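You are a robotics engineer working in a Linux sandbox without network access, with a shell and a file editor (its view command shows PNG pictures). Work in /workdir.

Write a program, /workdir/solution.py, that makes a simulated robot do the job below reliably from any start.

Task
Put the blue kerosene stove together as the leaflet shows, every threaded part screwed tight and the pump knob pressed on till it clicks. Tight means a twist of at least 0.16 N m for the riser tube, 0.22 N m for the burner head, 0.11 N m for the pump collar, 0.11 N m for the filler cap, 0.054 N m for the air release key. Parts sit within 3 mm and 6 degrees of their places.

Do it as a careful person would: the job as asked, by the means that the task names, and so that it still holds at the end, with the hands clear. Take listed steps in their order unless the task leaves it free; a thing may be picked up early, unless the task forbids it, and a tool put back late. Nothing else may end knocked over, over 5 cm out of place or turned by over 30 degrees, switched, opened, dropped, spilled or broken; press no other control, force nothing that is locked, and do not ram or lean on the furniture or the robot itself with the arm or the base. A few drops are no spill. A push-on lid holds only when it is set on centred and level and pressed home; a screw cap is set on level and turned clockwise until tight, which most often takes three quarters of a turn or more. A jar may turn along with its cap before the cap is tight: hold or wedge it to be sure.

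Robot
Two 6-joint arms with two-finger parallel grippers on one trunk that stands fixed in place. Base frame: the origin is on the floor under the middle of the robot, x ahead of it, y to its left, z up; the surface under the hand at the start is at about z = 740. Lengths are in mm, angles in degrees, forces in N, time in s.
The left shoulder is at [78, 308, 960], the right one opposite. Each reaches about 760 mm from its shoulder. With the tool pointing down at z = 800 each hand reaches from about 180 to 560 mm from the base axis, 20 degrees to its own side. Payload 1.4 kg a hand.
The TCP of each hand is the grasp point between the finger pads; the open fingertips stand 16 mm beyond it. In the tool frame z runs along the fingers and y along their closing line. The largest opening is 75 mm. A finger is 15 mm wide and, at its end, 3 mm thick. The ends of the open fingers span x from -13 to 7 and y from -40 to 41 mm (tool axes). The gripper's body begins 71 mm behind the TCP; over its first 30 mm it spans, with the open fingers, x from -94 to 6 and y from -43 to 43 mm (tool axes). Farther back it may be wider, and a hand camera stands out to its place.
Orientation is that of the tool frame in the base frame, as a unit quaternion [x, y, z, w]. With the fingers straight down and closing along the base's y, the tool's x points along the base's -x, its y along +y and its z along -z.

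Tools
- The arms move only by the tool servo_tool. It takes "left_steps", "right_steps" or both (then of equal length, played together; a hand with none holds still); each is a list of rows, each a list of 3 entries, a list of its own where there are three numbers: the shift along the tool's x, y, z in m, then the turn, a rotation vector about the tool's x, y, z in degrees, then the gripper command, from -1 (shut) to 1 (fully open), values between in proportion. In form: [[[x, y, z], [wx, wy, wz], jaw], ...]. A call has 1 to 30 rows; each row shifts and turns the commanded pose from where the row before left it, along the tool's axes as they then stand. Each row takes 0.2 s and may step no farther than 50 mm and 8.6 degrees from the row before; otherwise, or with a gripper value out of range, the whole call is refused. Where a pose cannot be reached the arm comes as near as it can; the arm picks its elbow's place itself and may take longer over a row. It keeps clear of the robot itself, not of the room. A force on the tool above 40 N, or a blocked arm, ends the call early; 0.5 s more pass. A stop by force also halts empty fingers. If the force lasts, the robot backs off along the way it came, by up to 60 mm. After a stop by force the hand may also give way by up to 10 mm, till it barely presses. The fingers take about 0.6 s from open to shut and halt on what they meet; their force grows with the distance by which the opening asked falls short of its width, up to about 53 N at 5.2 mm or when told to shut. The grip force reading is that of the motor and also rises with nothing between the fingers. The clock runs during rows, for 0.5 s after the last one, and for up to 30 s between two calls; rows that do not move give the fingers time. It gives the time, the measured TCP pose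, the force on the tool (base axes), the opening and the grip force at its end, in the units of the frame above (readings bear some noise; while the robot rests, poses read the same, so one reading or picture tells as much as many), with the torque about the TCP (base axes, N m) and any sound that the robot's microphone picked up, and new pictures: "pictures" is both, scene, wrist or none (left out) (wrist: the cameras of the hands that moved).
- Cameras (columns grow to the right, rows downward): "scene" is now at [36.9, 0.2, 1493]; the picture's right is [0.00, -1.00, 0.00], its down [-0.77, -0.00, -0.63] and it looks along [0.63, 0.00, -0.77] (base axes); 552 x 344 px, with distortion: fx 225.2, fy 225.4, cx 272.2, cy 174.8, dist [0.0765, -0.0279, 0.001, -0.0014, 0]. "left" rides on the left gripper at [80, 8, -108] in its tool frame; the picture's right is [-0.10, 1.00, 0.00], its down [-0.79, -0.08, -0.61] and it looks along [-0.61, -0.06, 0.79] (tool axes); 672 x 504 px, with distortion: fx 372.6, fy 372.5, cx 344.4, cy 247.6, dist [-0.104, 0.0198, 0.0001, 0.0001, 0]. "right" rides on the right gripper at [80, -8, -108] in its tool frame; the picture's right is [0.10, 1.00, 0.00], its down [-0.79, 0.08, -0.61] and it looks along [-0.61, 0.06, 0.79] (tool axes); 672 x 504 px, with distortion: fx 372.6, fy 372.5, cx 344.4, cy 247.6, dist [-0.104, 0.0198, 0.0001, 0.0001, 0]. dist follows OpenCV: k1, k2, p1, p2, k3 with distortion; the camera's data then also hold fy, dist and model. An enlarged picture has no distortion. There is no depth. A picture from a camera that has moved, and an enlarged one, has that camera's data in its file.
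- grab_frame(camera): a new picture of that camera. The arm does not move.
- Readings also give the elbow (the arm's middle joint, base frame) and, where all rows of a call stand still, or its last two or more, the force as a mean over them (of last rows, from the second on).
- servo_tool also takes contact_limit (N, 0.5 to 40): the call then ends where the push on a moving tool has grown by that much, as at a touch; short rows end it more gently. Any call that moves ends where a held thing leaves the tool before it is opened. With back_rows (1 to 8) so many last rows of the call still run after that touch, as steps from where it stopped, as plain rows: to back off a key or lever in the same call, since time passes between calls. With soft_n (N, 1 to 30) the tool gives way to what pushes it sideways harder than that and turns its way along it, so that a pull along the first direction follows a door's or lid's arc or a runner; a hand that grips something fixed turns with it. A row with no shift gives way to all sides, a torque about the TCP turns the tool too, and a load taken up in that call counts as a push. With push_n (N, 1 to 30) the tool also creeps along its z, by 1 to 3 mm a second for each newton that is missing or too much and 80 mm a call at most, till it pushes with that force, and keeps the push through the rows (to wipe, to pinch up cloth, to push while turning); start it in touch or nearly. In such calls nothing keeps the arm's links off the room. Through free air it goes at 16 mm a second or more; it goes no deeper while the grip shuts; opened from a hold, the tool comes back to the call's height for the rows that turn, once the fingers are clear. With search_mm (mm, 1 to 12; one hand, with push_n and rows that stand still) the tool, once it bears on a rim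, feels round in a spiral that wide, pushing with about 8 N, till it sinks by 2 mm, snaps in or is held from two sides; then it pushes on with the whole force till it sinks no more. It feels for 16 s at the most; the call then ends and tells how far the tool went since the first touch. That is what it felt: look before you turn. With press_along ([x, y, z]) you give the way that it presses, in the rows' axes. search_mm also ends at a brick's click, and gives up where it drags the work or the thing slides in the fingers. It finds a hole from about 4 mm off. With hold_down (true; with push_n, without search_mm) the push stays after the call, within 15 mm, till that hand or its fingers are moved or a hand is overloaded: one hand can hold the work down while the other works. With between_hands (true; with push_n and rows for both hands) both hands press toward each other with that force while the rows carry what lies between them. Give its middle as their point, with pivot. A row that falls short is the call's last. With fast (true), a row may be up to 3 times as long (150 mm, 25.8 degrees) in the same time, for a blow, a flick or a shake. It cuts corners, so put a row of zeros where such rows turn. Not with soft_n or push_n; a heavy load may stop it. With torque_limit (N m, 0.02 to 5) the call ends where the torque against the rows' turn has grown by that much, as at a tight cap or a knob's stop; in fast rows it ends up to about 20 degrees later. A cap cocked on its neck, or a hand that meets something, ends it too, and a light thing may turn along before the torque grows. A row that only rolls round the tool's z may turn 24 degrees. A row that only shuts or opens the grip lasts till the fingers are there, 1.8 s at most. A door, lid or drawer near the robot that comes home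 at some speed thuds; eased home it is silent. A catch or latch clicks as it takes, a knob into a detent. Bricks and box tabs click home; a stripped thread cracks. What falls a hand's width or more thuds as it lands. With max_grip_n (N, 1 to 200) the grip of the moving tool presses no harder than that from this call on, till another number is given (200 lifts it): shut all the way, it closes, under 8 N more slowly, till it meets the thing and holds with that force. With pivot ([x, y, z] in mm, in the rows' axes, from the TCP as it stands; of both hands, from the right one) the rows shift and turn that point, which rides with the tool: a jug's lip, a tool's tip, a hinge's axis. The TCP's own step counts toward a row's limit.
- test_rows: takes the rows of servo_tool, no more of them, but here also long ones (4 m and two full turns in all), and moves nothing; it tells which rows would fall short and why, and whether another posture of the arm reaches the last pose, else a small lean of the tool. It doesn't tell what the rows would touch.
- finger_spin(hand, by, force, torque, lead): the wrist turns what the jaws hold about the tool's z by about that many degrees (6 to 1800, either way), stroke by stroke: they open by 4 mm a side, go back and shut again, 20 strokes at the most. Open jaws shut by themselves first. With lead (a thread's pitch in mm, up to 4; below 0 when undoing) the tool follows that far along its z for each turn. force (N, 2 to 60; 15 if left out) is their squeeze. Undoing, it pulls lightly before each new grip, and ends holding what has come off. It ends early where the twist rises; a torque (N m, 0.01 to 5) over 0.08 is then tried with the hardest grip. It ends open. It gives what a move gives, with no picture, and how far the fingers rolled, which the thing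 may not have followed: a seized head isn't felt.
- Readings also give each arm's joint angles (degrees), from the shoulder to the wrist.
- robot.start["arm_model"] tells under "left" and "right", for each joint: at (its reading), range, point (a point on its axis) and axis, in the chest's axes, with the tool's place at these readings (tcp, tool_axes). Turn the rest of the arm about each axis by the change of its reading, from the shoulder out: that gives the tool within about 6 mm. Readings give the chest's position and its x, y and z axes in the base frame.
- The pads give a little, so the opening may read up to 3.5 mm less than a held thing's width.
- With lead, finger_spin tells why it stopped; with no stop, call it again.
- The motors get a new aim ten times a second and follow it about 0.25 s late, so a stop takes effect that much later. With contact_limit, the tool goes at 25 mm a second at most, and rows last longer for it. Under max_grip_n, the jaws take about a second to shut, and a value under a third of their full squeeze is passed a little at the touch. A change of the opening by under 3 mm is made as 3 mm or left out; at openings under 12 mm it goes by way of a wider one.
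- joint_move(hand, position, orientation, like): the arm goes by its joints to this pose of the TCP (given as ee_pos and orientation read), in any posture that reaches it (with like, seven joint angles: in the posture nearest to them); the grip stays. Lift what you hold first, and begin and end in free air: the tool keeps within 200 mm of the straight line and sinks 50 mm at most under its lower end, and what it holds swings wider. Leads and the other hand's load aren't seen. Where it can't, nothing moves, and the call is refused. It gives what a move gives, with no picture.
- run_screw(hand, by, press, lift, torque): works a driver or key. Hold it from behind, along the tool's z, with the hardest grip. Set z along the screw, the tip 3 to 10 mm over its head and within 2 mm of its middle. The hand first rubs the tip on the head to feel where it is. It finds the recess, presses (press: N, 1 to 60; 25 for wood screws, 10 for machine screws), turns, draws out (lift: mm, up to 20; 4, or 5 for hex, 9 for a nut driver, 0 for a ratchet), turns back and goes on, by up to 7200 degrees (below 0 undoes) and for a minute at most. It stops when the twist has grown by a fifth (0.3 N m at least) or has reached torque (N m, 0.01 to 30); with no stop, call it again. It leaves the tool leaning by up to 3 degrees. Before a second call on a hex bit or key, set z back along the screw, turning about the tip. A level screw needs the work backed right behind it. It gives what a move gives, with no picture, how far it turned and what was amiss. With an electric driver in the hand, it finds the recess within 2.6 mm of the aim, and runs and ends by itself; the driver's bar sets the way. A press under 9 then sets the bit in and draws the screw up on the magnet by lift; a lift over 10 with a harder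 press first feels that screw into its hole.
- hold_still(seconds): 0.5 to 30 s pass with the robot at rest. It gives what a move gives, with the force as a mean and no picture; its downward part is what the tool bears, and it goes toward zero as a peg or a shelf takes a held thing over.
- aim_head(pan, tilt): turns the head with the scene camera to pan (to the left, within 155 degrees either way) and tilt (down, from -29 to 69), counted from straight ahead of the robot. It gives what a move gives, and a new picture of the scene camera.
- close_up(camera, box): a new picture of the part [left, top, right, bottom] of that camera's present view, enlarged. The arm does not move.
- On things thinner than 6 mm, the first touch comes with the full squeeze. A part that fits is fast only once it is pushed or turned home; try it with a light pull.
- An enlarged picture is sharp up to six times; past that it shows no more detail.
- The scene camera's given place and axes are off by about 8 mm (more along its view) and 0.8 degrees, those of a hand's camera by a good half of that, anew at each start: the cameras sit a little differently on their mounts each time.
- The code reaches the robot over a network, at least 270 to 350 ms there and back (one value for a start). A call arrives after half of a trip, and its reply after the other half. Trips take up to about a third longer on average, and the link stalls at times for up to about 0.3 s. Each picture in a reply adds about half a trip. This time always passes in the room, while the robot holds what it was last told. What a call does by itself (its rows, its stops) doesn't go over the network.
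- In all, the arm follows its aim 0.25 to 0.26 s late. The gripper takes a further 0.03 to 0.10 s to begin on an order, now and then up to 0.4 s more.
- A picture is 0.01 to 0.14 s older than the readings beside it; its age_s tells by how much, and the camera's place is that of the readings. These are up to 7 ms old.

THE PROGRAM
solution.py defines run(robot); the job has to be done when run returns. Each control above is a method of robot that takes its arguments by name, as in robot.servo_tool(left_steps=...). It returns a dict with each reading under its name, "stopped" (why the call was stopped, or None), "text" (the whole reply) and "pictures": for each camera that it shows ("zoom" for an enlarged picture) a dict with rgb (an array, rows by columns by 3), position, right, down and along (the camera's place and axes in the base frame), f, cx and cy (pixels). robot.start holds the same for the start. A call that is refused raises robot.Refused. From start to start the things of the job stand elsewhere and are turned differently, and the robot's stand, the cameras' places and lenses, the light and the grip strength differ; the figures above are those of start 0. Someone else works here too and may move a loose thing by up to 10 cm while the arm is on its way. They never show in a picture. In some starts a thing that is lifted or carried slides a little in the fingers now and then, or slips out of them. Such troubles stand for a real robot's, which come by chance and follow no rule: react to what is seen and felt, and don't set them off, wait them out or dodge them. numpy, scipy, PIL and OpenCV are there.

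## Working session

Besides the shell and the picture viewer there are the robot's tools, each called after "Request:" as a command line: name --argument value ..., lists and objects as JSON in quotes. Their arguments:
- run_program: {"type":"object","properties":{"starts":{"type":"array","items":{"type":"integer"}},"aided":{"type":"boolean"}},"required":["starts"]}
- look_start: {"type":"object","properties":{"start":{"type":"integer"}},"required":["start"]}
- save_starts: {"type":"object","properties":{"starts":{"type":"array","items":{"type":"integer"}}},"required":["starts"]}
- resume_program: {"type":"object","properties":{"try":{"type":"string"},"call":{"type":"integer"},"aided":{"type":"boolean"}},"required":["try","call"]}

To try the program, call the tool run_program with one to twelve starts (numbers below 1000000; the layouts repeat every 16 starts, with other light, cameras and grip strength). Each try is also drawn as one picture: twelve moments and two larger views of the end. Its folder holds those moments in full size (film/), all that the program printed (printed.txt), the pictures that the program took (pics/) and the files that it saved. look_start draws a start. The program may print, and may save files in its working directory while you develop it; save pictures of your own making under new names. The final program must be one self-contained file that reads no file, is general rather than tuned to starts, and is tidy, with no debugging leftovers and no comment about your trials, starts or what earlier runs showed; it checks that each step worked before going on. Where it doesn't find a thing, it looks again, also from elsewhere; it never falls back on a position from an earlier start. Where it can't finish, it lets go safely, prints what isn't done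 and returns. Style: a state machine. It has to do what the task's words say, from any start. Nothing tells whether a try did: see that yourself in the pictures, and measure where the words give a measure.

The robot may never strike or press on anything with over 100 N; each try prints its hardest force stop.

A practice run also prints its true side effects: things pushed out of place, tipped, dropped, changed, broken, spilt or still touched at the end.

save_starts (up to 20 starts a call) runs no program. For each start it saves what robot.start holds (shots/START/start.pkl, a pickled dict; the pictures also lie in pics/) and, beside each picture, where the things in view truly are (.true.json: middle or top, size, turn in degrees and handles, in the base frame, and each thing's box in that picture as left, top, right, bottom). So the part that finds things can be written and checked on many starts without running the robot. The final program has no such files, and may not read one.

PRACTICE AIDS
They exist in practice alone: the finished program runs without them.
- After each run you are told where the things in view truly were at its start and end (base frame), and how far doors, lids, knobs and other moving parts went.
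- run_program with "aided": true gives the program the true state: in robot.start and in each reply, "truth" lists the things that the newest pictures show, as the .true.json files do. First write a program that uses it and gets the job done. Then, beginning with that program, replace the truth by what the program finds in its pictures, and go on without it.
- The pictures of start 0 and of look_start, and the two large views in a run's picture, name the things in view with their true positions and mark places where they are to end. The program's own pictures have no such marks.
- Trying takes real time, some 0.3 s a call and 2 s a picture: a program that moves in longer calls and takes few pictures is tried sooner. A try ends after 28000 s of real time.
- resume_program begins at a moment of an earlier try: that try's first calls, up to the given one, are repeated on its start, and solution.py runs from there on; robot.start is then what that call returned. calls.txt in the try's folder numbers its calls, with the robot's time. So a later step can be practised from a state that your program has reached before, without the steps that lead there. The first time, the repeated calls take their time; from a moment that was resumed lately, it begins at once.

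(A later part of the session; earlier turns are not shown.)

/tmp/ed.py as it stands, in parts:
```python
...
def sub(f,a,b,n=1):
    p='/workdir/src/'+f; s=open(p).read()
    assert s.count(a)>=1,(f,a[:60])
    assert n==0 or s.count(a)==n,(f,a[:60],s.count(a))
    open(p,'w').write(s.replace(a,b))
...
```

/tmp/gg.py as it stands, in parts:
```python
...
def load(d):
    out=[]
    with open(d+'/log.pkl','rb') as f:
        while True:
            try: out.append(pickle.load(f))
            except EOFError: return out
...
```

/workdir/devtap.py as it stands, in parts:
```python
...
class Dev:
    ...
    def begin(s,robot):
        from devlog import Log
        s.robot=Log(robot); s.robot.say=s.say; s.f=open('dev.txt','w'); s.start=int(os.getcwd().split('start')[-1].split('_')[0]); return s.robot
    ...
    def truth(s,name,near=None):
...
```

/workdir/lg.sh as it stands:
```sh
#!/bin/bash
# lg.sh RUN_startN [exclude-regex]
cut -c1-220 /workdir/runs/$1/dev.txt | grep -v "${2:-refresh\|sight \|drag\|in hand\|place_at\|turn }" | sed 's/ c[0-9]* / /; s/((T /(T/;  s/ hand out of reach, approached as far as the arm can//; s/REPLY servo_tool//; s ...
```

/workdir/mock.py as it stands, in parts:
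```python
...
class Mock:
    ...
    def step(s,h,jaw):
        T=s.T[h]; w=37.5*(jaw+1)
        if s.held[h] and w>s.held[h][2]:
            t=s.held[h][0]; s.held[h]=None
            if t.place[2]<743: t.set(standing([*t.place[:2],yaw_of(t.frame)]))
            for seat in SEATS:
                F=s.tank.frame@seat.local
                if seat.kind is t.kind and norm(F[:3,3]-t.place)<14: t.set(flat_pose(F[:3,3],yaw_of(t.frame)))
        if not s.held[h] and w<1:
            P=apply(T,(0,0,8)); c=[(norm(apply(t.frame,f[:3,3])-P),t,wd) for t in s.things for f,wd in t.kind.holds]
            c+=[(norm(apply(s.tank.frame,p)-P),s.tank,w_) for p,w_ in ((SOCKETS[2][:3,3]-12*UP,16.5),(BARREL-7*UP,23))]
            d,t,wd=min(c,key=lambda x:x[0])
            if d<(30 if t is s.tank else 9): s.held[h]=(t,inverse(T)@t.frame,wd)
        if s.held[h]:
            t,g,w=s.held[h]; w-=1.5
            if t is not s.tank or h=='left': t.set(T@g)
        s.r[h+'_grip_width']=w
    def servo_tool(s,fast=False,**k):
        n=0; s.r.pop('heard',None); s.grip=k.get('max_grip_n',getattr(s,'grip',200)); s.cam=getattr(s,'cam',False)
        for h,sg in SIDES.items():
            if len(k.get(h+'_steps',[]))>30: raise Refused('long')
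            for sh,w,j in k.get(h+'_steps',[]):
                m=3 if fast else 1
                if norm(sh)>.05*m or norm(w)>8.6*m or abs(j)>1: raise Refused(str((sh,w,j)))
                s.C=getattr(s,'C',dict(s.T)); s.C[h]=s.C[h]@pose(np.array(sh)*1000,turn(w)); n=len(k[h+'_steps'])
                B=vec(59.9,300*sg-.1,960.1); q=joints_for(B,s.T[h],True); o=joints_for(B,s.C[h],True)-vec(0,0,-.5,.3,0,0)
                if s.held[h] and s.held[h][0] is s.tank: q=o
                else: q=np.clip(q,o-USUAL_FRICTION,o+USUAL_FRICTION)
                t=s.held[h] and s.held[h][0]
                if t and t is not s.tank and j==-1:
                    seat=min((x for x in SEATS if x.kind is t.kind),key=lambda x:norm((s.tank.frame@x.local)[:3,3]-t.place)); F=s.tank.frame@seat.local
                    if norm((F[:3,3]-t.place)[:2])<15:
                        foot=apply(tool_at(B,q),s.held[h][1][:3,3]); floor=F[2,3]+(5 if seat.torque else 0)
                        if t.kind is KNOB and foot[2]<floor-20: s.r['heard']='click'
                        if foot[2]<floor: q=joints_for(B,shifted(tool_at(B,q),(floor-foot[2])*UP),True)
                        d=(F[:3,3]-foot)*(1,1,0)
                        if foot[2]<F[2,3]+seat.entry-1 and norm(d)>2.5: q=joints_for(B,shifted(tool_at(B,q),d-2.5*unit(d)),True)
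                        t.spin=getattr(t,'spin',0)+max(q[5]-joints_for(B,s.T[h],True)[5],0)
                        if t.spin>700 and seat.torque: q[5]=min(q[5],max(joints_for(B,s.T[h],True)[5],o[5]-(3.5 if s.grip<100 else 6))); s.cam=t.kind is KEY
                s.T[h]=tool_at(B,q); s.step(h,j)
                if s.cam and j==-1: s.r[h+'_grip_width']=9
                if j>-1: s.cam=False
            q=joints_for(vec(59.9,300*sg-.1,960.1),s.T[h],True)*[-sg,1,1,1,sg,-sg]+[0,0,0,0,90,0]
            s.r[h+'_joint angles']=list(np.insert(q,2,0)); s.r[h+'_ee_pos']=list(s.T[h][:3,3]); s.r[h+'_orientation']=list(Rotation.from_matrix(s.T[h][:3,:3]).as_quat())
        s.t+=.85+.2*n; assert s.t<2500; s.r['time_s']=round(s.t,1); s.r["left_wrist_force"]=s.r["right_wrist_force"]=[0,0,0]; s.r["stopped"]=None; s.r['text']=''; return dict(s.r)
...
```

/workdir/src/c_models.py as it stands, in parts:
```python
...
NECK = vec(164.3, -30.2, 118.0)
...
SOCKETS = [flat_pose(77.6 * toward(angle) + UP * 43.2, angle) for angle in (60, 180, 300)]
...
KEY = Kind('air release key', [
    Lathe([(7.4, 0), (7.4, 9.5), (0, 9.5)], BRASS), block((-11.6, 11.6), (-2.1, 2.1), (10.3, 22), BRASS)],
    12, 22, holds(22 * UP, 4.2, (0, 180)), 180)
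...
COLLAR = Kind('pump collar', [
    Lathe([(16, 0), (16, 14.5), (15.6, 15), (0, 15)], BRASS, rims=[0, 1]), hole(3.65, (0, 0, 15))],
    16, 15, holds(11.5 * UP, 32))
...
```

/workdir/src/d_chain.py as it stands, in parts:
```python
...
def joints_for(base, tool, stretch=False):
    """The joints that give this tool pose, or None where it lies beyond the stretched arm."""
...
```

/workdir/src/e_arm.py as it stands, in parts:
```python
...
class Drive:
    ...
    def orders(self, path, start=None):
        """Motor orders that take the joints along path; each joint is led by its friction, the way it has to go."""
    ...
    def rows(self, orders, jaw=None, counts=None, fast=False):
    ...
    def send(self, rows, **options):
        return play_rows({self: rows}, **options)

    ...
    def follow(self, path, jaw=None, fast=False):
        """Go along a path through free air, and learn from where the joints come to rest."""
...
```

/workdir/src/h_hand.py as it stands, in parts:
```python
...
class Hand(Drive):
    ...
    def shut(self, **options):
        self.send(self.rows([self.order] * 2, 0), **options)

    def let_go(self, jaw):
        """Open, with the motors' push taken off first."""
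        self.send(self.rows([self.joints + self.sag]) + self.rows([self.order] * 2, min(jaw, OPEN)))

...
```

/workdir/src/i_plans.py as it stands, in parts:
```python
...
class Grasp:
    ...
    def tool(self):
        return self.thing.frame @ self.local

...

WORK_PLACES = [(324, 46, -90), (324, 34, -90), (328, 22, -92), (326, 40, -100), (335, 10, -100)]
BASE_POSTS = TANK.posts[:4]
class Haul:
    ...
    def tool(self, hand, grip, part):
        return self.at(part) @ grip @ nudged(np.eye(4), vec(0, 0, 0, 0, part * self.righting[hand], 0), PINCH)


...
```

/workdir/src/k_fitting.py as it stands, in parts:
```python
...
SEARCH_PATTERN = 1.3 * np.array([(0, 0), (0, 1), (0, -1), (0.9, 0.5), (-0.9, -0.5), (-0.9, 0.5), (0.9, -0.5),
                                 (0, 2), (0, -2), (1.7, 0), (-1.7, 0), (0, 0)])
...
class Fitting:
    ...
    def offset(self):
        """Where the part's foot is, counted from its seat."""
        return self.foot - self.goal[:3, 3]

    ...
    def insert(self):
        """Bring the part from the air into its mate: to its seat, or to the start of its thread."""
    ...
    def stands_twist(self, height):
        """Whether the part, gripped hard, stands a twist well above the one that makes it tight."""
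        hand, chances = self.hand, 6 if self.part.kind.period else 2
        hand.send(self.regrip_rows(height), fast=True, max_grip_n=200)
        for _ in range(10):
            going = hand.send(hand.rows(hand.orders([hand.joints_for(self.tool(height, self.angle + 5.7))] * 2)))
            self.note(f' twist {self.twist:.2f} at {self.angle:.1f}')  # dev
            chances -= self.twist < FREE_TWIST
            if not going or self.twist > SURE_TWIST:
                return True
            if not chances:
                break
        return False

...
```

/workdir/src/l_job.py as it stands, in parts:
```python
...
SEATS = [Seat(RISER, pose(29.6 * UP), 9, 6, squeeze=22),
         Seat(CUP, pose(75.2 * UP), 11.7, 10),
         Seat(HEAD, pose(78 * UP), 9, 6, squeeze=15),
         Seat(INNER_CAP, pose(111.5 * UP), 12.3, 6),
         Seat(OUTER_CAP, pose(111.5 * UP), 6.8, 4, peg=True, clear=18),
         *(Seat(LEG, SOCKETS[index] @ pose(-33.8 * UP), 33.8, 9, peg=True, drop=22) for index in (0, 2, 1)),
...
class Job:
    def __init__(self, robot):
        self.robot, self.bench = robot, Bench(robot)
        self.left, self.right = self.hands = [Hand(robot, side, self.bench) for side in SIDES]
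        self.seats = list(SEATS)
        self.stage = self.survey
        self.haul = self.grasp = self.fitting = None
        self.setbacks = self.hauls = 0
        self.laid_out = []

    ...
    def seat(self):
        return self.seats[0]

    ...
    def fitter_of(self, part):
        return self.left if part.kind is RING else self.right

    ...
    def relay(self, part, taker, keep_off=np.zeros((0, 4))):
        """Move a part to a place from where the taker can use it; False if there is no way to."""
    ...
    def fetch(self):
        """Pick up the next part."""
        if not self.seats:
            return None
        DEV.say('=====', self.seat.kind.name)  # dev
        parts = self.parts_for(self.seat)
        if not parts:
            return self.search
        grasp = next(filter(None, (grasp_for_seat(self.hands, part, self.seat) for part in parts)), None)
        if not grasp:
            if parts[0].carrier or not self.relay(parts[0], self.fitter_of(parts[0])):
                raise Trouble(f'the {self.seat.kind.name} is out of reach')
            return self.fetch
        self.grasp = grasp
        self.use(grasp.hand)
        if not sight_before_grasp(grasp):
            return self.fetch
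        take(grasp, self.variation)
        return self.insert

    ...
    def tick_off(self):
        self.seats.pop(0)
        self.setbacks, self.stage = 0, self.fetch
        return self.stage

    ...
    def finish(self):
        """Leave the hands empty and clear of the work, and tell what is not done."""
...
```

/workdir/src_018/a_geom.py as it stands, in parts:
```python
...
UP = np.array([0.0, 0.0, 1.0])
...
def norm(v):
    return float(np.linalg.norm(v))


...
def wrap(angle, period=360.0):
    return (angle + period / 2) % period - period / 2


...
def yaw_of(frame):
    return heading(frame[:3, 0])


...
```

```bash
cd /workdir; cat > xp2.py <<'EOF'
import traceback, devlog, os
PLAN={ # start: (groups, wreck kinds)
 320:('B',''),324:('BF',''),330:('B','riser'),
 322:('LF',''),328:('LF','key'),323:('LP',''),
 327:('FP','filler'),329:('FP','key'),321:('FP','key'),
 331:('PF','collar'),325:('PF',''),333:('PL',''),
 0:('BLFP','key'),4:('P',''),3:('F','key')}
SUB=dict(B=SEATS[:5],L=SEATS[5:9],F=SEATS[9:11],P=SEATS[11:])
def wreck(f):
    hand=f.hand
    if not f.seat.threaded or not any(w in f.name for w in PLAN[DEV.start][1].split()): return
    if f.seat.kind is KEY:
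        t=DEV.truth(KEY.name,NECK[:2]); hand.let_go(40)
        at=wrap(yaw_of(f.goal)-yaw_of(f.bench.tank.frame)-t[4]-f.sweep[0]-80,180)+f.sweep[0]+80 if t!='-' else 0
        hand.follow([hand.joints_for(f.tool(f.offset[2],a)) for a in np.linspace(f.angle,at,10)[1:]],fast=True)
    hand.shut(max_grip_n=200); r0=hand.joints[5]; T=.1
    for n in range(14):
        o=hand.order.copy(); o[5]=hand.joints[5]+hand.sag[5]+hand.friction[5]+T/.1745+.3
        hand.send(hand.rows([o,o])); tw=(hand.order-hand.joints-hand.sag-hand.friction)[5]*.1745
        DEV.say(f' WRECK {tw:.2f} rolled {hand.joints[5]-r0:.1f} w {hand.width}',DEV.truth(f.name,f.seat.local[:2,3])[2:],DEV.truth('tank')[2:3])
        if tw>1.2 or 'crack' in hand.sounds: break
        T=max(tw,0)*1.25+.1
def verdict(f,v):
    t=DEV.truth(f.name,f.seat.local[:2,3])
    ok=t!='-' and norm(t[1]-f.seat.local[:2,3])<2.5 and t[2]<f.seat.local[2,3]+f.seat.entry-1.2
    DEV.say(' VERDICT',f.name,bool(v),'truly',bool(ok))
def run(robot):
    global MOST_SETBACKS,SEARCH_PATTERN
    devlog.Log.limit=850 if 'mock' not in os.getcwd() else 2400; robot=DEV.begin(robot); job=Job(robot)
    DEV.hooks.update(wreck=wreck,verdict=verdict,press_on=lambda f,v:DEV.start in (327,331))
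    MOST_SETBACKS=2; SEARCH_PATTERN=SEARCH_PATTERN[:7]; groups=[SUB[g] for g in PLAN[DEV.start][0]]
    job.seats=[s for g in groups for s in g]
    for _ in range(4):
        try:
            try: job.run()
            except Exception: DEV.say(traceback.format_exc())
            job.finish()
        except devlog.Cut: DEV.say('CUT'); break
        except Exception: DEV.say(traceback.format_exc())
        if not job.seats or job.stage not in (job.fetch,job.check): break
        bad=next(g for g in groups if job.seat in g); DEV.say('SKIP',job.seat.kind.name)
        job.seats=[s for s in job.seats if s not in bad]; job.setbacks=0; job.stage=job.fetch
EOF
python3 - <<'EOF'
import sys; sys.path.insert(0,'/workdir')
from ed import *
sub('mock.py','(5 if seat.torque else 0)','(5 if seat.threaded else 0)')
sub('mock.py','t.spin>700 and seat.torque','t.spin>700 and seat.threaded')
sub('mock.py','(SOCKETS[2][:3,3]-12*UP,16.5)','(SOCKETS[1][:3,3]-12*UP,17.5)')
sub('src/i_plans.py','WORK_PLACES = [(324, 46, -90), (324, 34, -90), (328, 22, -92), (326, 40, -100), (335, 10, -100)]','WORK_PLACES = [(322, 40, -90), (324, 28, -90), (324, 50, -90), (326, 38, -98), (332, 16, -96)]')
EOF
cat ed.py; cat tp.py; python3 build.py xp2.py; (timeout 560 python3 mock.py 0 > /tmp/mock0.txt 2>&1 &) ; timeout 400 python3 tp.py
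```

```text
import re,sys
def sub(f,a,b,n=1):
    p='/workdir/src/'+f; s=open(p).read()
    assert s.count(a)>=1,(f,a[:60])
    assert n==0 or s.count(a)==n,(f,a[:60],s.count(a))
    open(p,'w').write(s.replace(a,b))
def cut(f,start,end,new=''):
    "replace from start up to (not including) end"
    p='/workdir/src/'+f; s=open(p).read(); i=s.index(start); j=s.index(end,i+1) if end else len(s)
    open(p,'w').write(s[:i]+new+s[j:])
import sys; sys.path[:0]=['/workdir','/workdir/src']
from i_plans import *
import pickle,json,glob,time
KINDS={k.name:k for k in list(globals().values()) if isinstance(k,Kind)}
class R: pass
def world(n):
    r=R(); r.start=pickle.load(open(f'/workdir/shots/{n}/start.pkl','rb'))
    tr={}
    for f in glob.glob(f'/workdir/shots/{n}/pics/*.true.json'):
        for t in json.load(open(f))['things']: tr[t['name']]=t
    b=Bench(r); L=Hand(r,'left',b); Rr=Hand(r,'right',b)
    t=tr['stove tank']; b.tank=Tank(b.belief,standing([*(vec(*t['centre'])-68.3*toward(t['yaw']))[:2],t['yaw']]))
    t=tr['stove leg rack']; b.rack=Thing(RACK,flat_pose(vec(*t['centre'][:2],740)-12.4*toward(t['yaw']+90),t['yaw']))
    b.legs=[Thing(LEG,l,b.rack) for l in RACK_LEGS]; b.parts[PLUNGER]=Thing(PLUNGER,RACK_PLUNGER,b.rack)
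    for k in LOOSE_KINDS:
        if k.name in tr: t=tr[k.name]; b.parts[k]=Thing(k,flat_pose((*t['centre'][:2],740),t['yaw']))
    return b,L,Rr
if __name__=='__main__':
  for n in range(16):
    b,L,Rr=world(n); t=time.time(); p=haul_plan(b,L,Rr)
    if not p: print(n,'NONE',b.tank.place,b.rack.place); continue
    h,way=p; e=h.at(1)
    print(n,len(b.parts),b.tank.place[:2],e[:2,3],round(yaw_of(e)),h.bow,round(h.gap_to(b.rack)),[p.kind.name[-6:] for p in way],[(round(yaw_of(g@pose(rotation=TOOL_DOWN))),round(180-lean_of(g))) for g in h.grips.values()],round(time.time()-t,1))
2438 lines
0 11 [526.3 104.8] [324.  46.] -90 18 35 [] [(90, 15), (124, 35)] 0.2
1 11 [625.3 114.5] [324.  34.] -90 0 26 ['ng cup', 'r tube', 'er cap'] [(90, 25), (103, 55)] 0.2
2 10 [581.9 125.9] [324.  46.] -90 18 38 ['ng cup', 'r tube'] [(90, 15), (109, 45)] 0.5
3 10 [542.4 105.3] [324.  46.] -90 0 44 ['r tube'] [(90, 15), (117, 35)] 0.2
4 11 [519.1  57.9] [324.  46.] -90 0 41 [] [(90, 15), (118, 35)] 0.2
5 11 [549.7  66.5] [324.  46.] -90 0 34 ['ng cup', 'r tube'] [(90, 15), (121, 35)] 0.2
6 11 [576.3 156.8] [324.  46.] -90 -36 39 ['ng cup', 'r tube', 'collar', 'er cap'] [(90, 15), (126, 35)] 0.2
7 11 [651.8 107.3] [324.  46.] -90 -36 36 ['r head', 'r tube'] [(90, 35), (110, 55)] 0.2
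8 11 [547. 106.] [324.  46.] -90 0 68 ['r tube'] [(90, 15), (110, 35)] 0.2
9 11 [515.2 102.3] [324.  34.] -90 36 32 ['ng cup'] [(90, 15), (117, 35)] 0.5
10 11 [641.4 103.2] [324.  46.] -90 36 47 [] [(90, 35), (108, 55)] 0.3
11 11 [644.6 121.2] [324.  46.] -90 0 59 ['ng cup', 'r tube'] [(90, 35), (116, 55)] 0.3
12 11 [612.6 122.2] [324.  46.] -90 36 32 [] [(90, 25), (117, 45)] 0.3
13 11 [582. 103.] [326.  40.] -100 18 53 ['r tube'] [(90, 25), (119, 35)] 0.3
14 11 [610.2 115.3] [324.  46.] -90 -18 37 ['r tube', 'er cap', 'er cap'] [(90, 25), (114, 45)] 0.3
15 11 [601.  13.] [324.  46.] -90 -18 42 ['r tube'] [(90, 35), (100, 35)] 0.3Traceback (most recent call last):
  File "<stdin>", line 3, in <module>
  File "/workdir/ed.py", line 3, in sub
    p='/workdir/src/'+f; s=open(p).read()
                           ~~~~^^^
FileNotFoundError: [Errno 2] No such file or directory: '/workdir/src/mock.py'
```

```bash
cd /workdir; pkill -f mock.py; python3 - <<'EOF'
import sys; sys.path.insert(0,'/workdir')
from ed import *
sub('../mock.py','(5 if seat.torque else 0)','(5 if seat.threaded else 0)')
sub('../mock.py','t.spin>700 and seat.torque','t.spin>700 and seat.threaded')
sub('../mock.py','(SOCKETS[2][:3,3]-12*UP,16.5)','(SOCKETS[1][:3,3]-12*UP,17.5)')
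sub('i_plans.py','WORK_PLACES = [(324, 46, -90), (324, 34, -90), (328, 22, -92), (326, 40, -100), (335, 10, -100)]','WORK_PLACES = [(322, 40, -90), (324, 28, -90), (324, 50, -90), (326, 38, -98), (332, 16, -96)]')
EOF
python3 build.py xp2.py; (timeout 560 python3 mock.py 0 > /tmp/mock0.txt 2>&1 &) ; timeout 400 python3 tp.py; sleep 200; cat /tmp/mock0.txt; grep -c . runs/mock_start0/dev.txt; grep -n "SETBACK\|Traceback\|Error\|=====\|SKIP" runs/mock_start0/dev.txt | cut -c1-200
```

```text
2438 lines
0 11 [526.3 104.8] [322.  40.] -90 18 37 [] [(90, 15), (124, 35)] 0.2
1 11 [625.3 114.5] [324.  28.] -90 0 29 ['ng cup', 'r tube', 'er cap'] [(90, 25), (103, 55)] 0.2
2 10 [581.9 125.9] [322.  40.] -90 36 24 ['r tube'] [(90, 15), (109, 45)] 0.2
3 10 [542.4 105.3] [322.  40.] -90 0 44 ['r tube'] [(90, 15), (117, 35)] 0.2
4 11 [519.1  57.9] [322.  40.] -90 0 43 [] [(90, 15), (118, 35)] 0.2
5 11 [549.7  66.5] [324.  50.] -90 0 34 ['r tube'] [(90, 15), (121, 35)] 0.2
6 11 [576.3 156.8] [322.  40.] -90 -36 41 ['ng cup', 'r tube', 'collar', 'er cap'] [(90, 15), (126, 35)] 0.2
7 11 [651.8 107.3] [322.  40.] -90 -36 41 ['r head', 'r tube'] [(90, 35), (110, 55)] 0.2
8 11 [547. 106.] [322.  40.] -90 0 70 ['r tube'] [(90, 15), (110, 35)] 0.3
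9 11 [515.2 102.3] [322.  40.] -90 36 30 ['ng cup'] [(90, 15), (117, 35)] 0.4
10 11 [641.4 103.2] [322.  40.] -90 36 50 [] [(90, 35), (108, 55)] 0.2
11 11 [644.6 121.2] [322.  40.] -90 0 62 ['ng cup', 'r tube'] [(90, 35), (116, 55)] 0.2
12 11 [612.6 122.2] [322.  40.] -90 36 35 [] [(90, 25), (117, 45)] 0.2
13 11 [582. 103.] [324.  50.] -90 18 47 ['r tube'] [(90, 25), (119, 35)] 0.2
14 11 [610.2 115.3] [322.  40.] -90 -18 41 ['r tube', 'er cap', 'er cap'] [(90, 25), (114, 45)] 0.4
15 11 [601.  13.] [322.  40.] -90 -18 46 ['r tube'] [(90, 35), (100, 35)] 0.4
854
70:203s c104 p28 ===== riser tube
229:491s c272 p31 SETBACK Trouble('the riser tube does not get tight')
416:813s c475 p34 SETBACK Trouble('the riser tube does not get tight')
417:821s c478 p34 SKIP riser tube
419:821s c478 p34 ===== leg
442:855s c498 p39 ===== leg
468:892s c521 p44 ===== leg
494:929s c543 p49 ===== pot ring
517:963s c562 p54 ===== filler cap
650:1216s c702 p57 SETBACK Trouble('the filler cap does not get tight')
815:1502s c881 p60 SETBACK Trouble('the filler cap does not get tight')
816:1510s c884 p60 SKIP filler cap
818:1510s c884 p60 ===== pump plunger
845:1554s c909 p63 ===== pump collar
```

```bash
cd /workdir; ./lg.sh mock_start0 | sed -n 40,100p
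```

```text
232s p31   shove 1 4.2 .11 -.01 -
234s p31   shove 2 4.6 .06 -.01 -
236s p31   shove 3.1 4.6 .22 -.04 -
238s p31   shove 4.5 4.6 .23 -.06 -
240s p31  lower 3 2.5 [-2.8 -2.3 5.6] 1.1 23.9 -
240s p31  VERDICT riser tube True truly False
240s p31 STATE screw
242s p31  stroke 75 h 5.6 tw 0.13 free 1 lag [0. 0. 0.] [-.65 -.28 5.5] .96 23.9 -
248s p31  stroke 255 h 5.4 tw 0.14 free 1 lag [-1.4  0.  -2.6] [4.3 3.3 9.7] .86 23.9 -
254s p31  stroke 435 h 4.9 tw 0.12 free 1 lag [-2.3  0.  -3.8] [3.3 3.3 6.9] .93 23.9 -
260s p31  stroke 615 h 4.4 tw 0.09 free 1 lag [-2.9  0.  -4. ] [2.8 3.4 5.2] .93 23.9 -
266s p31  stroke 795 h 3.9 tw 0.61 free 0 lag [-2.9  0.  -4. ] [1.5 1.6 4.6] .91 23.9 -
271s p31  twist 0.61 at -102.3 [.38 2 4.4] .44 23.9 -
272s p31  twist 0.65 at -100 [.61 2.2 4.4] .48 23.9 -
273s p31  twist 0.65 at -97.8 [.44 1.7 4.4] .59 23.9 -
274s p31  twist 0.65 at -95.6 [.69 2.4 4.4] .57 23.9 -
276s p31  twist 0.65 at -93.4 [.62 2.3 4.4] .69 23.9 -
277s p31  twist 0.65 at -91.3 [.60 2.6 4.4] .54 23.9 -
278s p31  twist 0.66 at -89.2 [.26 2.1 4.4] .67 23.9 -
280s p31  twist 0.66 at -87.1 [.39 2.8 4.4] .51 23.9 -
281s p31  twist 0.66 at -85.1 [.21 2.4 4.4] .62 23.9 -
282s p31  twist 0.66 at -83.1 [.52 2.9 4.4] .55 23.9 -
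285s p31  stroke 953 h 3.4 tw 0.61 free 0 lag [-2.9  0.  -4. ] [.97 2.2 4.3] .86 23.9 -
290s p31  twist 0.61 at -102.3 [.38 2 3.9] .44 23.9 -
291s p31  twist 0.65 at -100 [.61 2.2 3.9] .48 23.9 -
292s p31  twist 0.65 at -97.8 [.44 1.7 3.9] .60 23.9 -
294s p31  twist 0.65 at -95.6 [.69 2.4 3.9] .57 23.9 -
295s p31  twist 0.65 at -93.4 [.62 2.3 3.9] .69 23.9 -
296s p31  twist 0.65 at -91.3 [.60 2.6 3.9] .54 23.9 -
297s p31  twist 0.66 at -89.2 [.26 2.1 3.9] .67 23.9 -
298s p31  twist 0.66 at -87.1 [.39 2.8 3.9] .51 23.9 -
300s p31  twist 0.66 at -85.1 [.21 2.4 3.9] .62 23.9 -
301s p31  twist 0.66 at -83.1 [.52 2.9 3.9] .55 23.9 -
304s p31  stroke 1111 h 3 tw 0.61 free 0 lag [-2.9  0.  -4. ] [.96 2.2 3.8] .86 23.9 -
309s p31  twist 0.61 at -102.3 [.38 2 3.4] .44 23.9 -
310s p31  twist 0.65 at -100 [.61 2.2 3.4] .48 23.9 -
311s p31  twist 0.65 at -97.8 [.45 1.7 3.4] .60 23.9 -
312s p31  twist 0.65 at -95.6 [.70 2.4 3.4] .57 23.9 -
314s p31  twist 0.65 at -93.4 [.62 2.3 3.4] .69 23.9 -
315s p31  twist 0.65 at -91.3 [.61 2.6 3.4] .54 23.9 -
316s p31  twist 0.66 at -89.2 [.26 2.1 3.5] .67 23.9 -
318s p31  twist 0.66 at -87.1 [.39 2.8 3.5] .51 23.9 -
319s p31  twist 0.66 at -85.1 [.22 2.4 3.5] .62 23.9 -
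320s p31  twist 0.66 at -83.1 [.53 2.9 3.5] .55 23.9 -
323s p31  stroke 1269 h 2.5 tw 0.61 free 0 lag [-2.9  0.  -4. ] [.95 2.2 3.4] .86 23.9 -
328s p31  twist 0.61 at -102.3 [.38 2 3.0] .44 23.9 -
329s p31  twist 0.65 at -100 [.62 2.2 3.0] .48 23.9 -
330s p31  twist 0.65 at -97.8 [.45 1.7 3.0] .60 23.9 -
332s p31  twist 0.65 at -95.6 [.70 2.4 3.0] .57 23.9 -
333s p31  twist 0.65 at -93.4 [.62 2.3 3.0] .69 23.9 -
334s p31  twist 0.65 at -91.3 [.61 2.6 3.0] .54 23.9 -
335s p31  twist 0.66 at -89.2 [.26 2.1 3.0] .67 23.9 -
336s p31  twist 0.66 at -87.1 [.40 2.8 3.0] .51 23.9 -
338s p31  twist 0.66 at -85.1 [.22 2.4 3.0] .62 23.9 -
339s p31  twist 0.66 at -83.1 [.53 2.9 3.0] .55 23.9 -
342s p31  stroke 1427 h 2.1 tw 0.61 free 0 lag [-2.9  0.  -4. ] [.94 2.2 2.9] .86 23.9 -
347s p31  twist 0.61 at -102.3 [.38 2 2.6] .44 23.9 -
348s p31  twist 0.65 at -100 [.62 2.2 2.6] .48 23.9 -
349s p31  twist 0.65 at -97.8 [.45 1.7 2.6] .60 23.9 -
350s p31  twist 0.65 at -95.6 [.70 2.4 2.6] .56 23.9 -
352s p31  twist 0.65 at -93.4 [.62 2.3 2.6] .69 23.9 -
```

```bash
cd /workdir; python3 - <<'EOF'
import pickle
f=open('runs/mock_start0/log.pkl','rb'); n=0
while True:
    try: e=pickle.load(f)
    except EOFError: break
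    if e[0]=='servo_tool' and 255<e[2].get('time_s',0)<275:
        print(e[2]['time_s'],{k:(v if 'steps' not in k else (len(v),round(sum(r[1][2] for r in v),1),v[-1][2])) for k,v in e[1].items()},round(e[2]['right_joint angles'][-1],1))
EOF
grep -n "s.grip" mock.py | cut -c1-250
```

```text
259.8 {'right_steps': (25, -0.0, -1.0), 'fast': True, 'max_grip_n': 22} 74.1
265.7 {'right_steps': (25, -0.0, -1.0), 'fast': True, 'max_grip_n': 22} 71.1
269.3 {'right_steps': (14, -181.6, -1.0), 'fast': True, 'max_grip_n': 200} -94.0
270.8 {'right_steps': (3, 6.8, -1.0)} -91.1
272.0 {'right_steps': (2, 2.4, -1.0)} -88.9
273.2 {'right_steps': (2, 2.2, -1.0)} -86.6
274.5 {'right_steps': (2, 2.2, -1.0)} -84.4
36:        n=0; s.r.pop('heard',None); s.grip=k.get('max_grip_n',getattr(s,'grip',200)); s.cam=getattr(s,'cam',False)
56:                        if t.spin>700 and seat.threaded: q[5]=min(q[5],max(joints_for(B,s.T[h],True)[5],o[5]-(3.5 if s.grip<100 else 6))); s.cam=t.kind is KEY
```

```bash
cd /workdir; sed -n 35,60p mock.py | cut -c1-260 | grep -n "grip\|q\[5\]"; ps aux | grep mock | head -3; cat /tmp/mock0.txt; grep -n "SETBACK\|Traceback\|Error\|=====\|SKIP" runs/mock_start0/dev.txt | tail -5| cut -c1-200; grep -n "ROLL_STIFFNESS\|^STIFFNESS" solution.py
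```

```text
2:        n=0; s.r.pop('heard',None); s.grip=k.get('max_grip_n',getattr(s,'grip',200)); s.cam=getattr(s,'cam',False)
21:                        t.spin=getattr(t,'spin',0)+max(q[5]-joints_for(B,s.T[h],True)[5],0)
22:                        if t.spin>700 and seat.threaded: q[5]=min(q[5],max(joints_for(B,s.T[h],True)[5],o[5]-(3.5 if s.grip<100 else 6))); s.cam=t.kind is KEY
24:                if s.cam and j==-1: s.r[h+'_grip_width']=9
agent     8445  0.0  0.0   4320  2636 ?        S    23:16   0:00 grep mock
Setback: the riser tube does not get tight
Setback: the riser tube does not get tight
Not done: riser tube, priming cup, burner head, inner burner cap, outer burner cap, leg, leg, leg, pot ring, filler cap, air release key, pump plunger, pump collar, pump knob
Setback: the filler cap does not get tight
Setback: the filler cap does not get tight
Not done: filler cap, air release key, pump plunger, pump collar, pump knob
Setback: the pump collar does not go in
Setback: the pump collar does not go in
Setback: the pump collar does not go in
Not done: pump collar, pump knob
The stove is put together.
0 sim 1856 pics 74 cpu 282
896:1652s c961 p68 SETBACK Trouble('the pump collar does not go in')
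948:1742s c1012 p72 SETBACK Trouble('the pump collar does not go in')
952:1753s c1018 p72 ===== pump collar
1003:1843s c1069 p77 SETBACK Trouble('the pump collar does not go in')
1005:1856s c1074 p77 SKIP pump collar
754:STIFFNESS = vec(80, 80, 80, 10, 10, 10) * 1000 * math.pi / 180
1779:ROLL_STIFFNESS = STIFFNESS[5] / 1000
1848:        return (self.hand.order - self.hand.joints)[5] * ROLL_STIFFNESS
```

```bash
cd /workdir; python3 - <<'EOF'
import sys; sys.path.insert(0,'/workdir')
from ed import *
sub('k_fitting.py','hand.rows(hand.orders([hand.joints_for(self.tool(height, self.angle + 5.7))] * 2))','hand.rows(hand.orders([hand.joints_for(self.tool(height, self.angle + 5.7))]) * 2)')
sub('../mock.py','foot[2]<F[2,3]+seat.entry-1 and','foot[2]<F[2,3]+(37 if t.kind is COLLAR else seat.entry)-1 and')
sub('../xp2.py'," 0:('BLFP','key'),4:('P',''),3:('F','key')"," 0:('BL','riser'),4:('PF','key'),3:('F','key')")
EOF
python3 build.py xp2.py; (timeout 560 python3 mock.py 0 > /tmp/mock0.txt 2>&1 &) ; timeout 560 python3 mock.py 4; sleep 30; cat /tmp/mock0.txt;  grep -n "SETBACK\|Traceback\|Error\|=====\|SKIP" runs/mock_start[04]/dev.txt | cut -c1-200
```

```text
2438 lines
Still running in the background as job /tmp/bash_jobs.1000/1e2c76384649 (pid 8464).
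```

```bash
cd /workdir; sleep 15; cat /tmp/mock0.txt;  grep -n "SETBACK\|Traceback\|Error\|=====\|SKIP" runs/mock_start[04]/dev.txt | cut -c1-200; tail -n 5 runs/mock_start4/dev.txt | cut -c1-200; tail -n 5 runs/mock_start0/dev.txt | cut -c1-200; ps aux | grep mock | head
```

```text
The stove is put together.
0 sim 583 pics 68 cpu 287
runs/mock_start0/dev.txt:55:151s c81 p26 ===== riser tube
runs/mock_start0/dev.txt:104:240s c127 p31 ===== priming cup
runs/mock_start0/dev.txt:129:277s c149 p36 ===== burner head
runs/mock_start0/dev.txt:162:348s c179 p41 ===== inner burner cap
runs/mock_start0/dev.txt:186:382s c199 p46 ===== outer burner cap
runs/mock_start0/dev.txt:215:427s c225 p51 ===== leg
runs/mock_start0/dev.txt:239:469s c247 p56 ===== leg
runs/mock_start0/dev.txt:265:508s c270 p61 ===== leg
runs/mock_start0/dev.txt:291:544s c292 p66 ===== pot ring
runs/mock_start4/dev.txt:54:156s c82 p26 ===== pump plunger
runs/mock_start4/dev.txt:80:196s c105 p29 ===== pump collar
runs/mock_start4/dev.txt:123:282s c143 p36 ===== pump knob
runs/mock_start4/dev.txt:153:322s c167 p41 ===== filler cap
runs/mock_start4/dev.txt:161:343s c178 p42 ===== filler cap
runs/mock_start4/dev.txt:169:360s c188 p43 ===== filler cap
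runs/mock_start4/dev.txt:177:378s c198 p44 ===== filler cap
runs/mock_start4/dev.txt:185:395s c208 p45 ===== filler cap
runs/mock_start4/dev.txt:193:412s c218 p46 ===== filler cap
runs/mock_start4/dev.txt:201:429s c228 p47 ===== filler cap
runs/mock_start4/dev.txt:209:446s c238 p48 ===== filler cap
runs/mock_start4/dev.txt:217:463s c248 p49 ===== filler cap
runs/mock_start4/dev.txt:225:480s c258 p50 ===== filler cap
runs/mock_start4/dev.txt:233:498s c268 p51 ===== filler cap
runs/mock_start4/dev.txt:241:515s c278 p52 ===== filler cap
runs/mock_start4/dev.txt:249:532s c288 p53 ===== filler cap
runs/mock_start4/dev.txt:257:549s c298 p54 ===== filler cap
runs/mock_start4/dev.txt:265:566s c308 p55 ===== filler cap
runs/mock_start4/dev.txt:273:583s c318 p56 ===== filler cap
runs/mock_start4/dev.txt:281:600s c328 p57 ===== filler cap
runs/mock_start4/dev.txt:289:618s c338 p58 ===== filler cap
runs/mock_start4/dev.txt:297:635s c348 p59 ===== filler cap
runs/mock_start4/dev.txt:305:652s c358 p60 ===== filler cap
runs/mock_start4/dev.txt:313:669s c368 p61 ===== filler cap
runs/mock_start4/dev.txt:321:686s c378 p62 ===== filler cap
runs/mock_start4/dev.txt:329:703s c388 p63 ===== filler cap
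runs/mock_start4/dev.txt:337:721s c398 p64 ===== filler cap
runs/mock_start4/dev.txt:345:738s c408 p65 ===== filler cap
runs/mock_start4/dev.txt:353:755s c418 p66 ===== filler cap
runs/mock_start4/dev.txt:361:772s c428 p67 ===== filler cap
runs/mock_start4/dev.txt:369:789s c438 p68 ===== filler cap
runs/mock_start4/dev.txt:377:806s c448 p69 ===== filler cap
runs/mock_start4/dev.txt:385:824s c458 p70 ===== filler cap
runs/mock_start4/dev.txt:393:841s c468 p71 ===== filler cap
runs/mock_start4/dev.txt:401:858s c478 p72 ===== filler cap
runs/mock_start4/dev.txt:409:875s c488 p73 ===== filler cap
runs/mock_start4/dev.txt:417:892s c498 p74 ===== filler cap
runs/mock_start4/dev.txt:425:909s c508 p75 ===== filler cap
runs/mock_start4/dev.txt:433:926s c518 p76 ===== filler cap
runs/mock_start4/dev.txt:441:944s c528 p77 ===== filler cap
runs/mock_start4/dev.txt:449:961s c538 p78 ===== filler cap
runs/mock_start4/dev.txt:457:978s c548 p79 ===== filler cap
runs/mock_start4/dev.txt:465:995s c558 p80 ===== filler cap
runs/mock_start4/dev.txt:473:1012s c568 p81 ===== filler cap
runs/mock_start4/dev.txt:481:1029s c578 p82 ===== filler cap
runs/mock_start4/dev.txt:489:1046s c588 p83 ===== filler cap
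runs/mock_start4/dev.txt:497:1064s c598 p84 ===== filler cap
runs/mock_start4/dev.txt:505:1081s c608 p85 ===== filler cap
runs/mock_start4/dev.txt:513:1098s c618 p86 ===== filler cap
runs/mock_start4/dev.txt:521:1115s c628 p87 ===== filler cap
runs/mock_start4/dev.txt:529:1132s c638 p88 ===== filler cap
runs/mock_start4/dev.txt:537:1149s c648 p89 ===== filler cap
runs/mock_start4/dev.txt:545:1166s c658 p90 ===== filler cap
runs/mock_start4/dev.txt:553:1184s c668 p91 ===== filler cap
runs/mock_start4/dev.txt:561:1201s c678 p92 ===== filler cap
runs/mock_start4/dev.txt:569:1218s c688 p93 ===== filler cap
runs/mock_start4/dev.txt:577:1235s c698 p94 ===== filler cap
runs/mock_start4/dev.txt:585:1252s c708 p95 ===== filler cap
runs/mock_start4/dev.txt:593:1269s c718 p96 ===== filler cap
runs/mock_start4/dev.txt:601:1286s c728 p97 ===== filler cap
runs/mock_start4/dev.txt:609:1304s c738 p98 ===== filler cap
runs/mock_start4/dev.txt:617:1321s c748 p99 ===== filler cap
runs/mock_start4/dev.txt:625:1338s c758 p100 ===== filler cap
runs/mock_start4/dev.txt:633:1355s c768 p101 ===== filler cap
runs/mock_start4/dev.txt:641:1372s c778 p102 ===== filler cap
runs/mock_start4/dev.txt:649:1389s c788 p103 ===== filler cap
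runs/mock_start4/dev.txt:657:1407s c798 p104 ===== filler cap
runs/mock_start4/dev.txt:665:1424s c808 p105 ===== filler cap
runs/mock_start4/dev.txt:673:1441s c818 p106 ===== filler cap
runs/mock_start4/dev.txt:681:1458s c828 p107 ===== filler cap
runs/mock_start4/dev.txt:689:1475s c838 p108 ===== filler cap
runs/mock_start4/dev.txt:697:1492s c848 p109 ===== filler cap
runs/mock_start4/dev.txt:705:1509s c858 p110 ===== filler cap
1498s c852 p110 place_at ([.32 .06 -.07])
1499s c853 p110 shut 31.5 [.32 .06 -.07] -
1509s c858 p110 put filler cap [467.1 -120.9 740.0] -
1509s c858 p110 STATE fetch
1509s c858 p110 ===== filler cap
578s c309 p69 STATE check
578s c311 p71 sight tank 5 [-.14 -.11 .04 -.04 -.04 -.06] 1.0 647
578s c311 p71 SITS pot ring [-.00 .05 -.06 -.03 -.03 .06] 1.0 760 -
578s c311 p71 STATE tick_off
578s c311 p71 STATE fetch
agent     8513  0.0  0.0   4320  2616 ?        S    23:27   0:00 grep mock
```

```bash
cd /workdir; python3 - <<'EOF'
import sys; sys.path.insert(0,'/workdir')
from ed import *
sub('l_job.py',"""            if parts[0].carrier or not self.relay(parts[0], self.fitter_of(parts[0])):
""","""            self.relays += 1
            if parts[0].carrier or self.relays > 4 or not self.relay(parts[0], self.fitter_of(parts[0])):
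""")
sub('l_job.py',"self.setbacks = self.hauls = 0","self.setbacks = self.relays = self.hauls = 0")
sub('l_job.py',"self.setbacks, self.stage = 0, self.fetch","self.setbacks, self.relays, self.stage = 0, 0, self.fetch")
sub('../xp2.py',"331:('PF','collar'),325:('PF',''),333:('PL','')","331:('P','collar'),325:('FP',''),333:('LP','')")
sub('../xp2.py',"4:('PF','key')","4:('F','key')")
EOF
python3 build.py xp2.py; timeout 400 python3 mock.py 4;  ./lg.sh mock_start4 | tail -n 42 | cut -c1-150
```

```text
2439 lines
Setback: the air release key does not go in
Setback: the air release key does not go in
Setback: the air release key does not go in
Not done: air release key
The stove is put together.
4 sim 616 pics 41 cpu 140
533s p42  VERDICT air release key False truly False
536s p44 measured [-.32 -.32 25.4] 6.7 2.7 -
536s p44 try 3
541s p44   wrist [.02 0] 10.1
543s p44  landed [-2.4 -.99 5.2] 6.4 2.7 -
544s p44   shove 1 3.6 -1.4 -.20 -
546s p44   shove 2 3.8 -1 -.21 -
548s p44   shove 3.1 3.8 -.85 -.23 -
550s p44   shove 4.5 3.8 -.80 -.25 -
552s p44  lower 1 2.5 [-2.9 -2.1 4.9] 1.4 2.7 -
552s p44  VERDICT air release key False truly False
552s p44 try 4
557s p44   wrist [.00 0] 10.1
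559s p44  landed [-2.7 -2.6 5.0] 6.4 2.7 -
561s p44   shove 1 4.5 -.66 -.04 -
562s p44   shove 2 5 -.18 -.05 -
564s p44   shove 3.1 5.1 .16 -.07 -
566s p44   shove 4.5 5.1 .22 -.09 -
569s p44  lower 1 2.5 [-2.9 -2.1 4.9] 1.4 2.7 -
569s p44  VERDICT air release key False truly False
569s p44 try 5
573s p44   wrist [.00 0] 10.1
575s p44  landed [-3.2 -1.9 5.0] 6.4 2.7 -
577s p44   shove 1 4.7 -1.3 -.03 -
579s p44   shove 2 5 -.82 -.04 -
581s p44   shove 3.1 5 -.53 -.06 -
582s p44   shove 4.5 5.1 -.49 -.08 -
585s p44  lower 1 2.5 [-3 -1.9 4.9] 1.4 2.7 -
585s p44  VERDICT air release key False truly False
585s p44 try 6
590s p44   wrist [.00 0] 10.2
591s p44  landed [-1.6 -1.9 5.2] 6.4 2.7 -
593s p44   shove 1 3.5 -.34 -.20 -
595s p44   shove 2 3.7 .12 -.21 -
597s p44   shove 3.1 3.7 .34 -.23 -
599s p44   shove 4.5 3.7 .39 -.25 -
601s p44  lower 1 2.5 [-2.9 -2.1 4.9] 1.4 2.7 -
601s p44  VERDICT air release key False truly False
603s p44 SETBACK Trouble('the air release key does not go in')
612s p44 put air release key [464.1 -122.2 740.0] -
616s p44 SKIP air release key
616s p44 STATE fetch
```

```bash
cd /workdir; sed -i 's/(5 if seat.threaded else 0)/(seat.entry-4.2 if seat.threaded else 0)/' mock.py; timeout 400 python3 mock.py 4;  ./lg.sh mock_start4 | tail -n 32 | cut -c1-150
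```

```text
The stove is put together.
4 sim 302 pics 32 cpu 104
242s p33  stroke 186 h 2.5 tw -0.05 free 1 lag [-1.6  0.  -1.8] [-.40 4.2 5.8] .55 2.7 -
244s p33  stroke 241 h 2.4 tw 0.04 free 1 lag [-1.6  0.  -1.8] [2.8 3.6 5.7] .73 2.7 -
249s p33  stroke 303 h 2.2 tw 0.08 free 1 lag [-1.   0.  -2.5] [-2.2 -.61 3.3] .67 2.7 -
250s p33  stroke 365 h 2 tw -0.07 free 1 lag [-1.   0.  -2.5] [-1.1 4 3.3] .45 2.7 -
252s p33  stroke 420 h 1.9 tw -0.04 free 1 lag [-1.   0.  -2.5] [2.1 4.4 3.4] .73 2.7 -
257s p33  stroke 482 h 1.7 tw 0.07 free 1 lag [-0.8  0.  -2.8] [-1.6 .12 2.2] .39 2.7 -
259s p33  stroke 544 h 1.5 tw -0.07 free 1 lag [-0.8  0.  -2.8] [-.83 4.1 2.1] .45 2.7 -
261s p33  stroke 599 h 1.4 tw -0.01 free 1 lag [-0.8  0.  -2.8] [2.2 4.1 2.2] .73 2.7 -
265s p33  stroke 661 h 1.2 tw 0.07 free 1 lag [-0.8  0.  -2.9] [-1.5 .39 1.4] .31 2.7 -
267s p33  stroke 723 h 1 tw -0.06 free 1 lag [-0.8  0.  -2.9] [-.67 4.2 1.3] .45 2.7 -
269s p33  stroke 778 h 0.9 tw 0.61 free 0 lag [-0.8  0.  -2.9] [.71 2.4 1.4] .73 9 -
269s p33 STATE release
276s p33  WRECK 0.15 rolled -0 w 9  
278s p33  WRECK 0.34 rolled -0 w 9  
279s p33  WRECK 0.58 rolled -0 w 9  
280s p33  WRECK 0.88 rolled -0 w 9  
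281s p33  WRECK 0.92 rolled 1.9 w 9  
283s p33  WRECK 0.92 rolled 4.1 w 9  
284s p33  WRECK 0.92 rolled 6.3 w 9  
285s p33  WRECK 0.92 rolled 8.5 w 9  
286s p33  WRECK 0.92 rolled 10.7 w 9  
288s p33  WRECK 0.92 rolled 12.8 w 9  
289s p33  WRECK 0.92 rolled 15 w 9  
290s p33  WRECK 0.92 rolled 17.2 w 9  
291s p33  WRECK 0.92 rolled 19.4 w 9  
293s p33  WRECK 0.92 rolled 21.6 w 9  
297s p33 STATE check
297s p35 SITS air release key [.18 -.04 .25 -.34 -.04 -9.1] .13 31 -
297s p35 SITS air release key [.04 .01 -.06 0 -.04 28.0] .10 29 -
297s p35 SITS air release key [.20 -.17 .05 .22 -.52 -56.2] 1 22 -
297s p35 STATE tick_off
297s p35 STATE fetch
```

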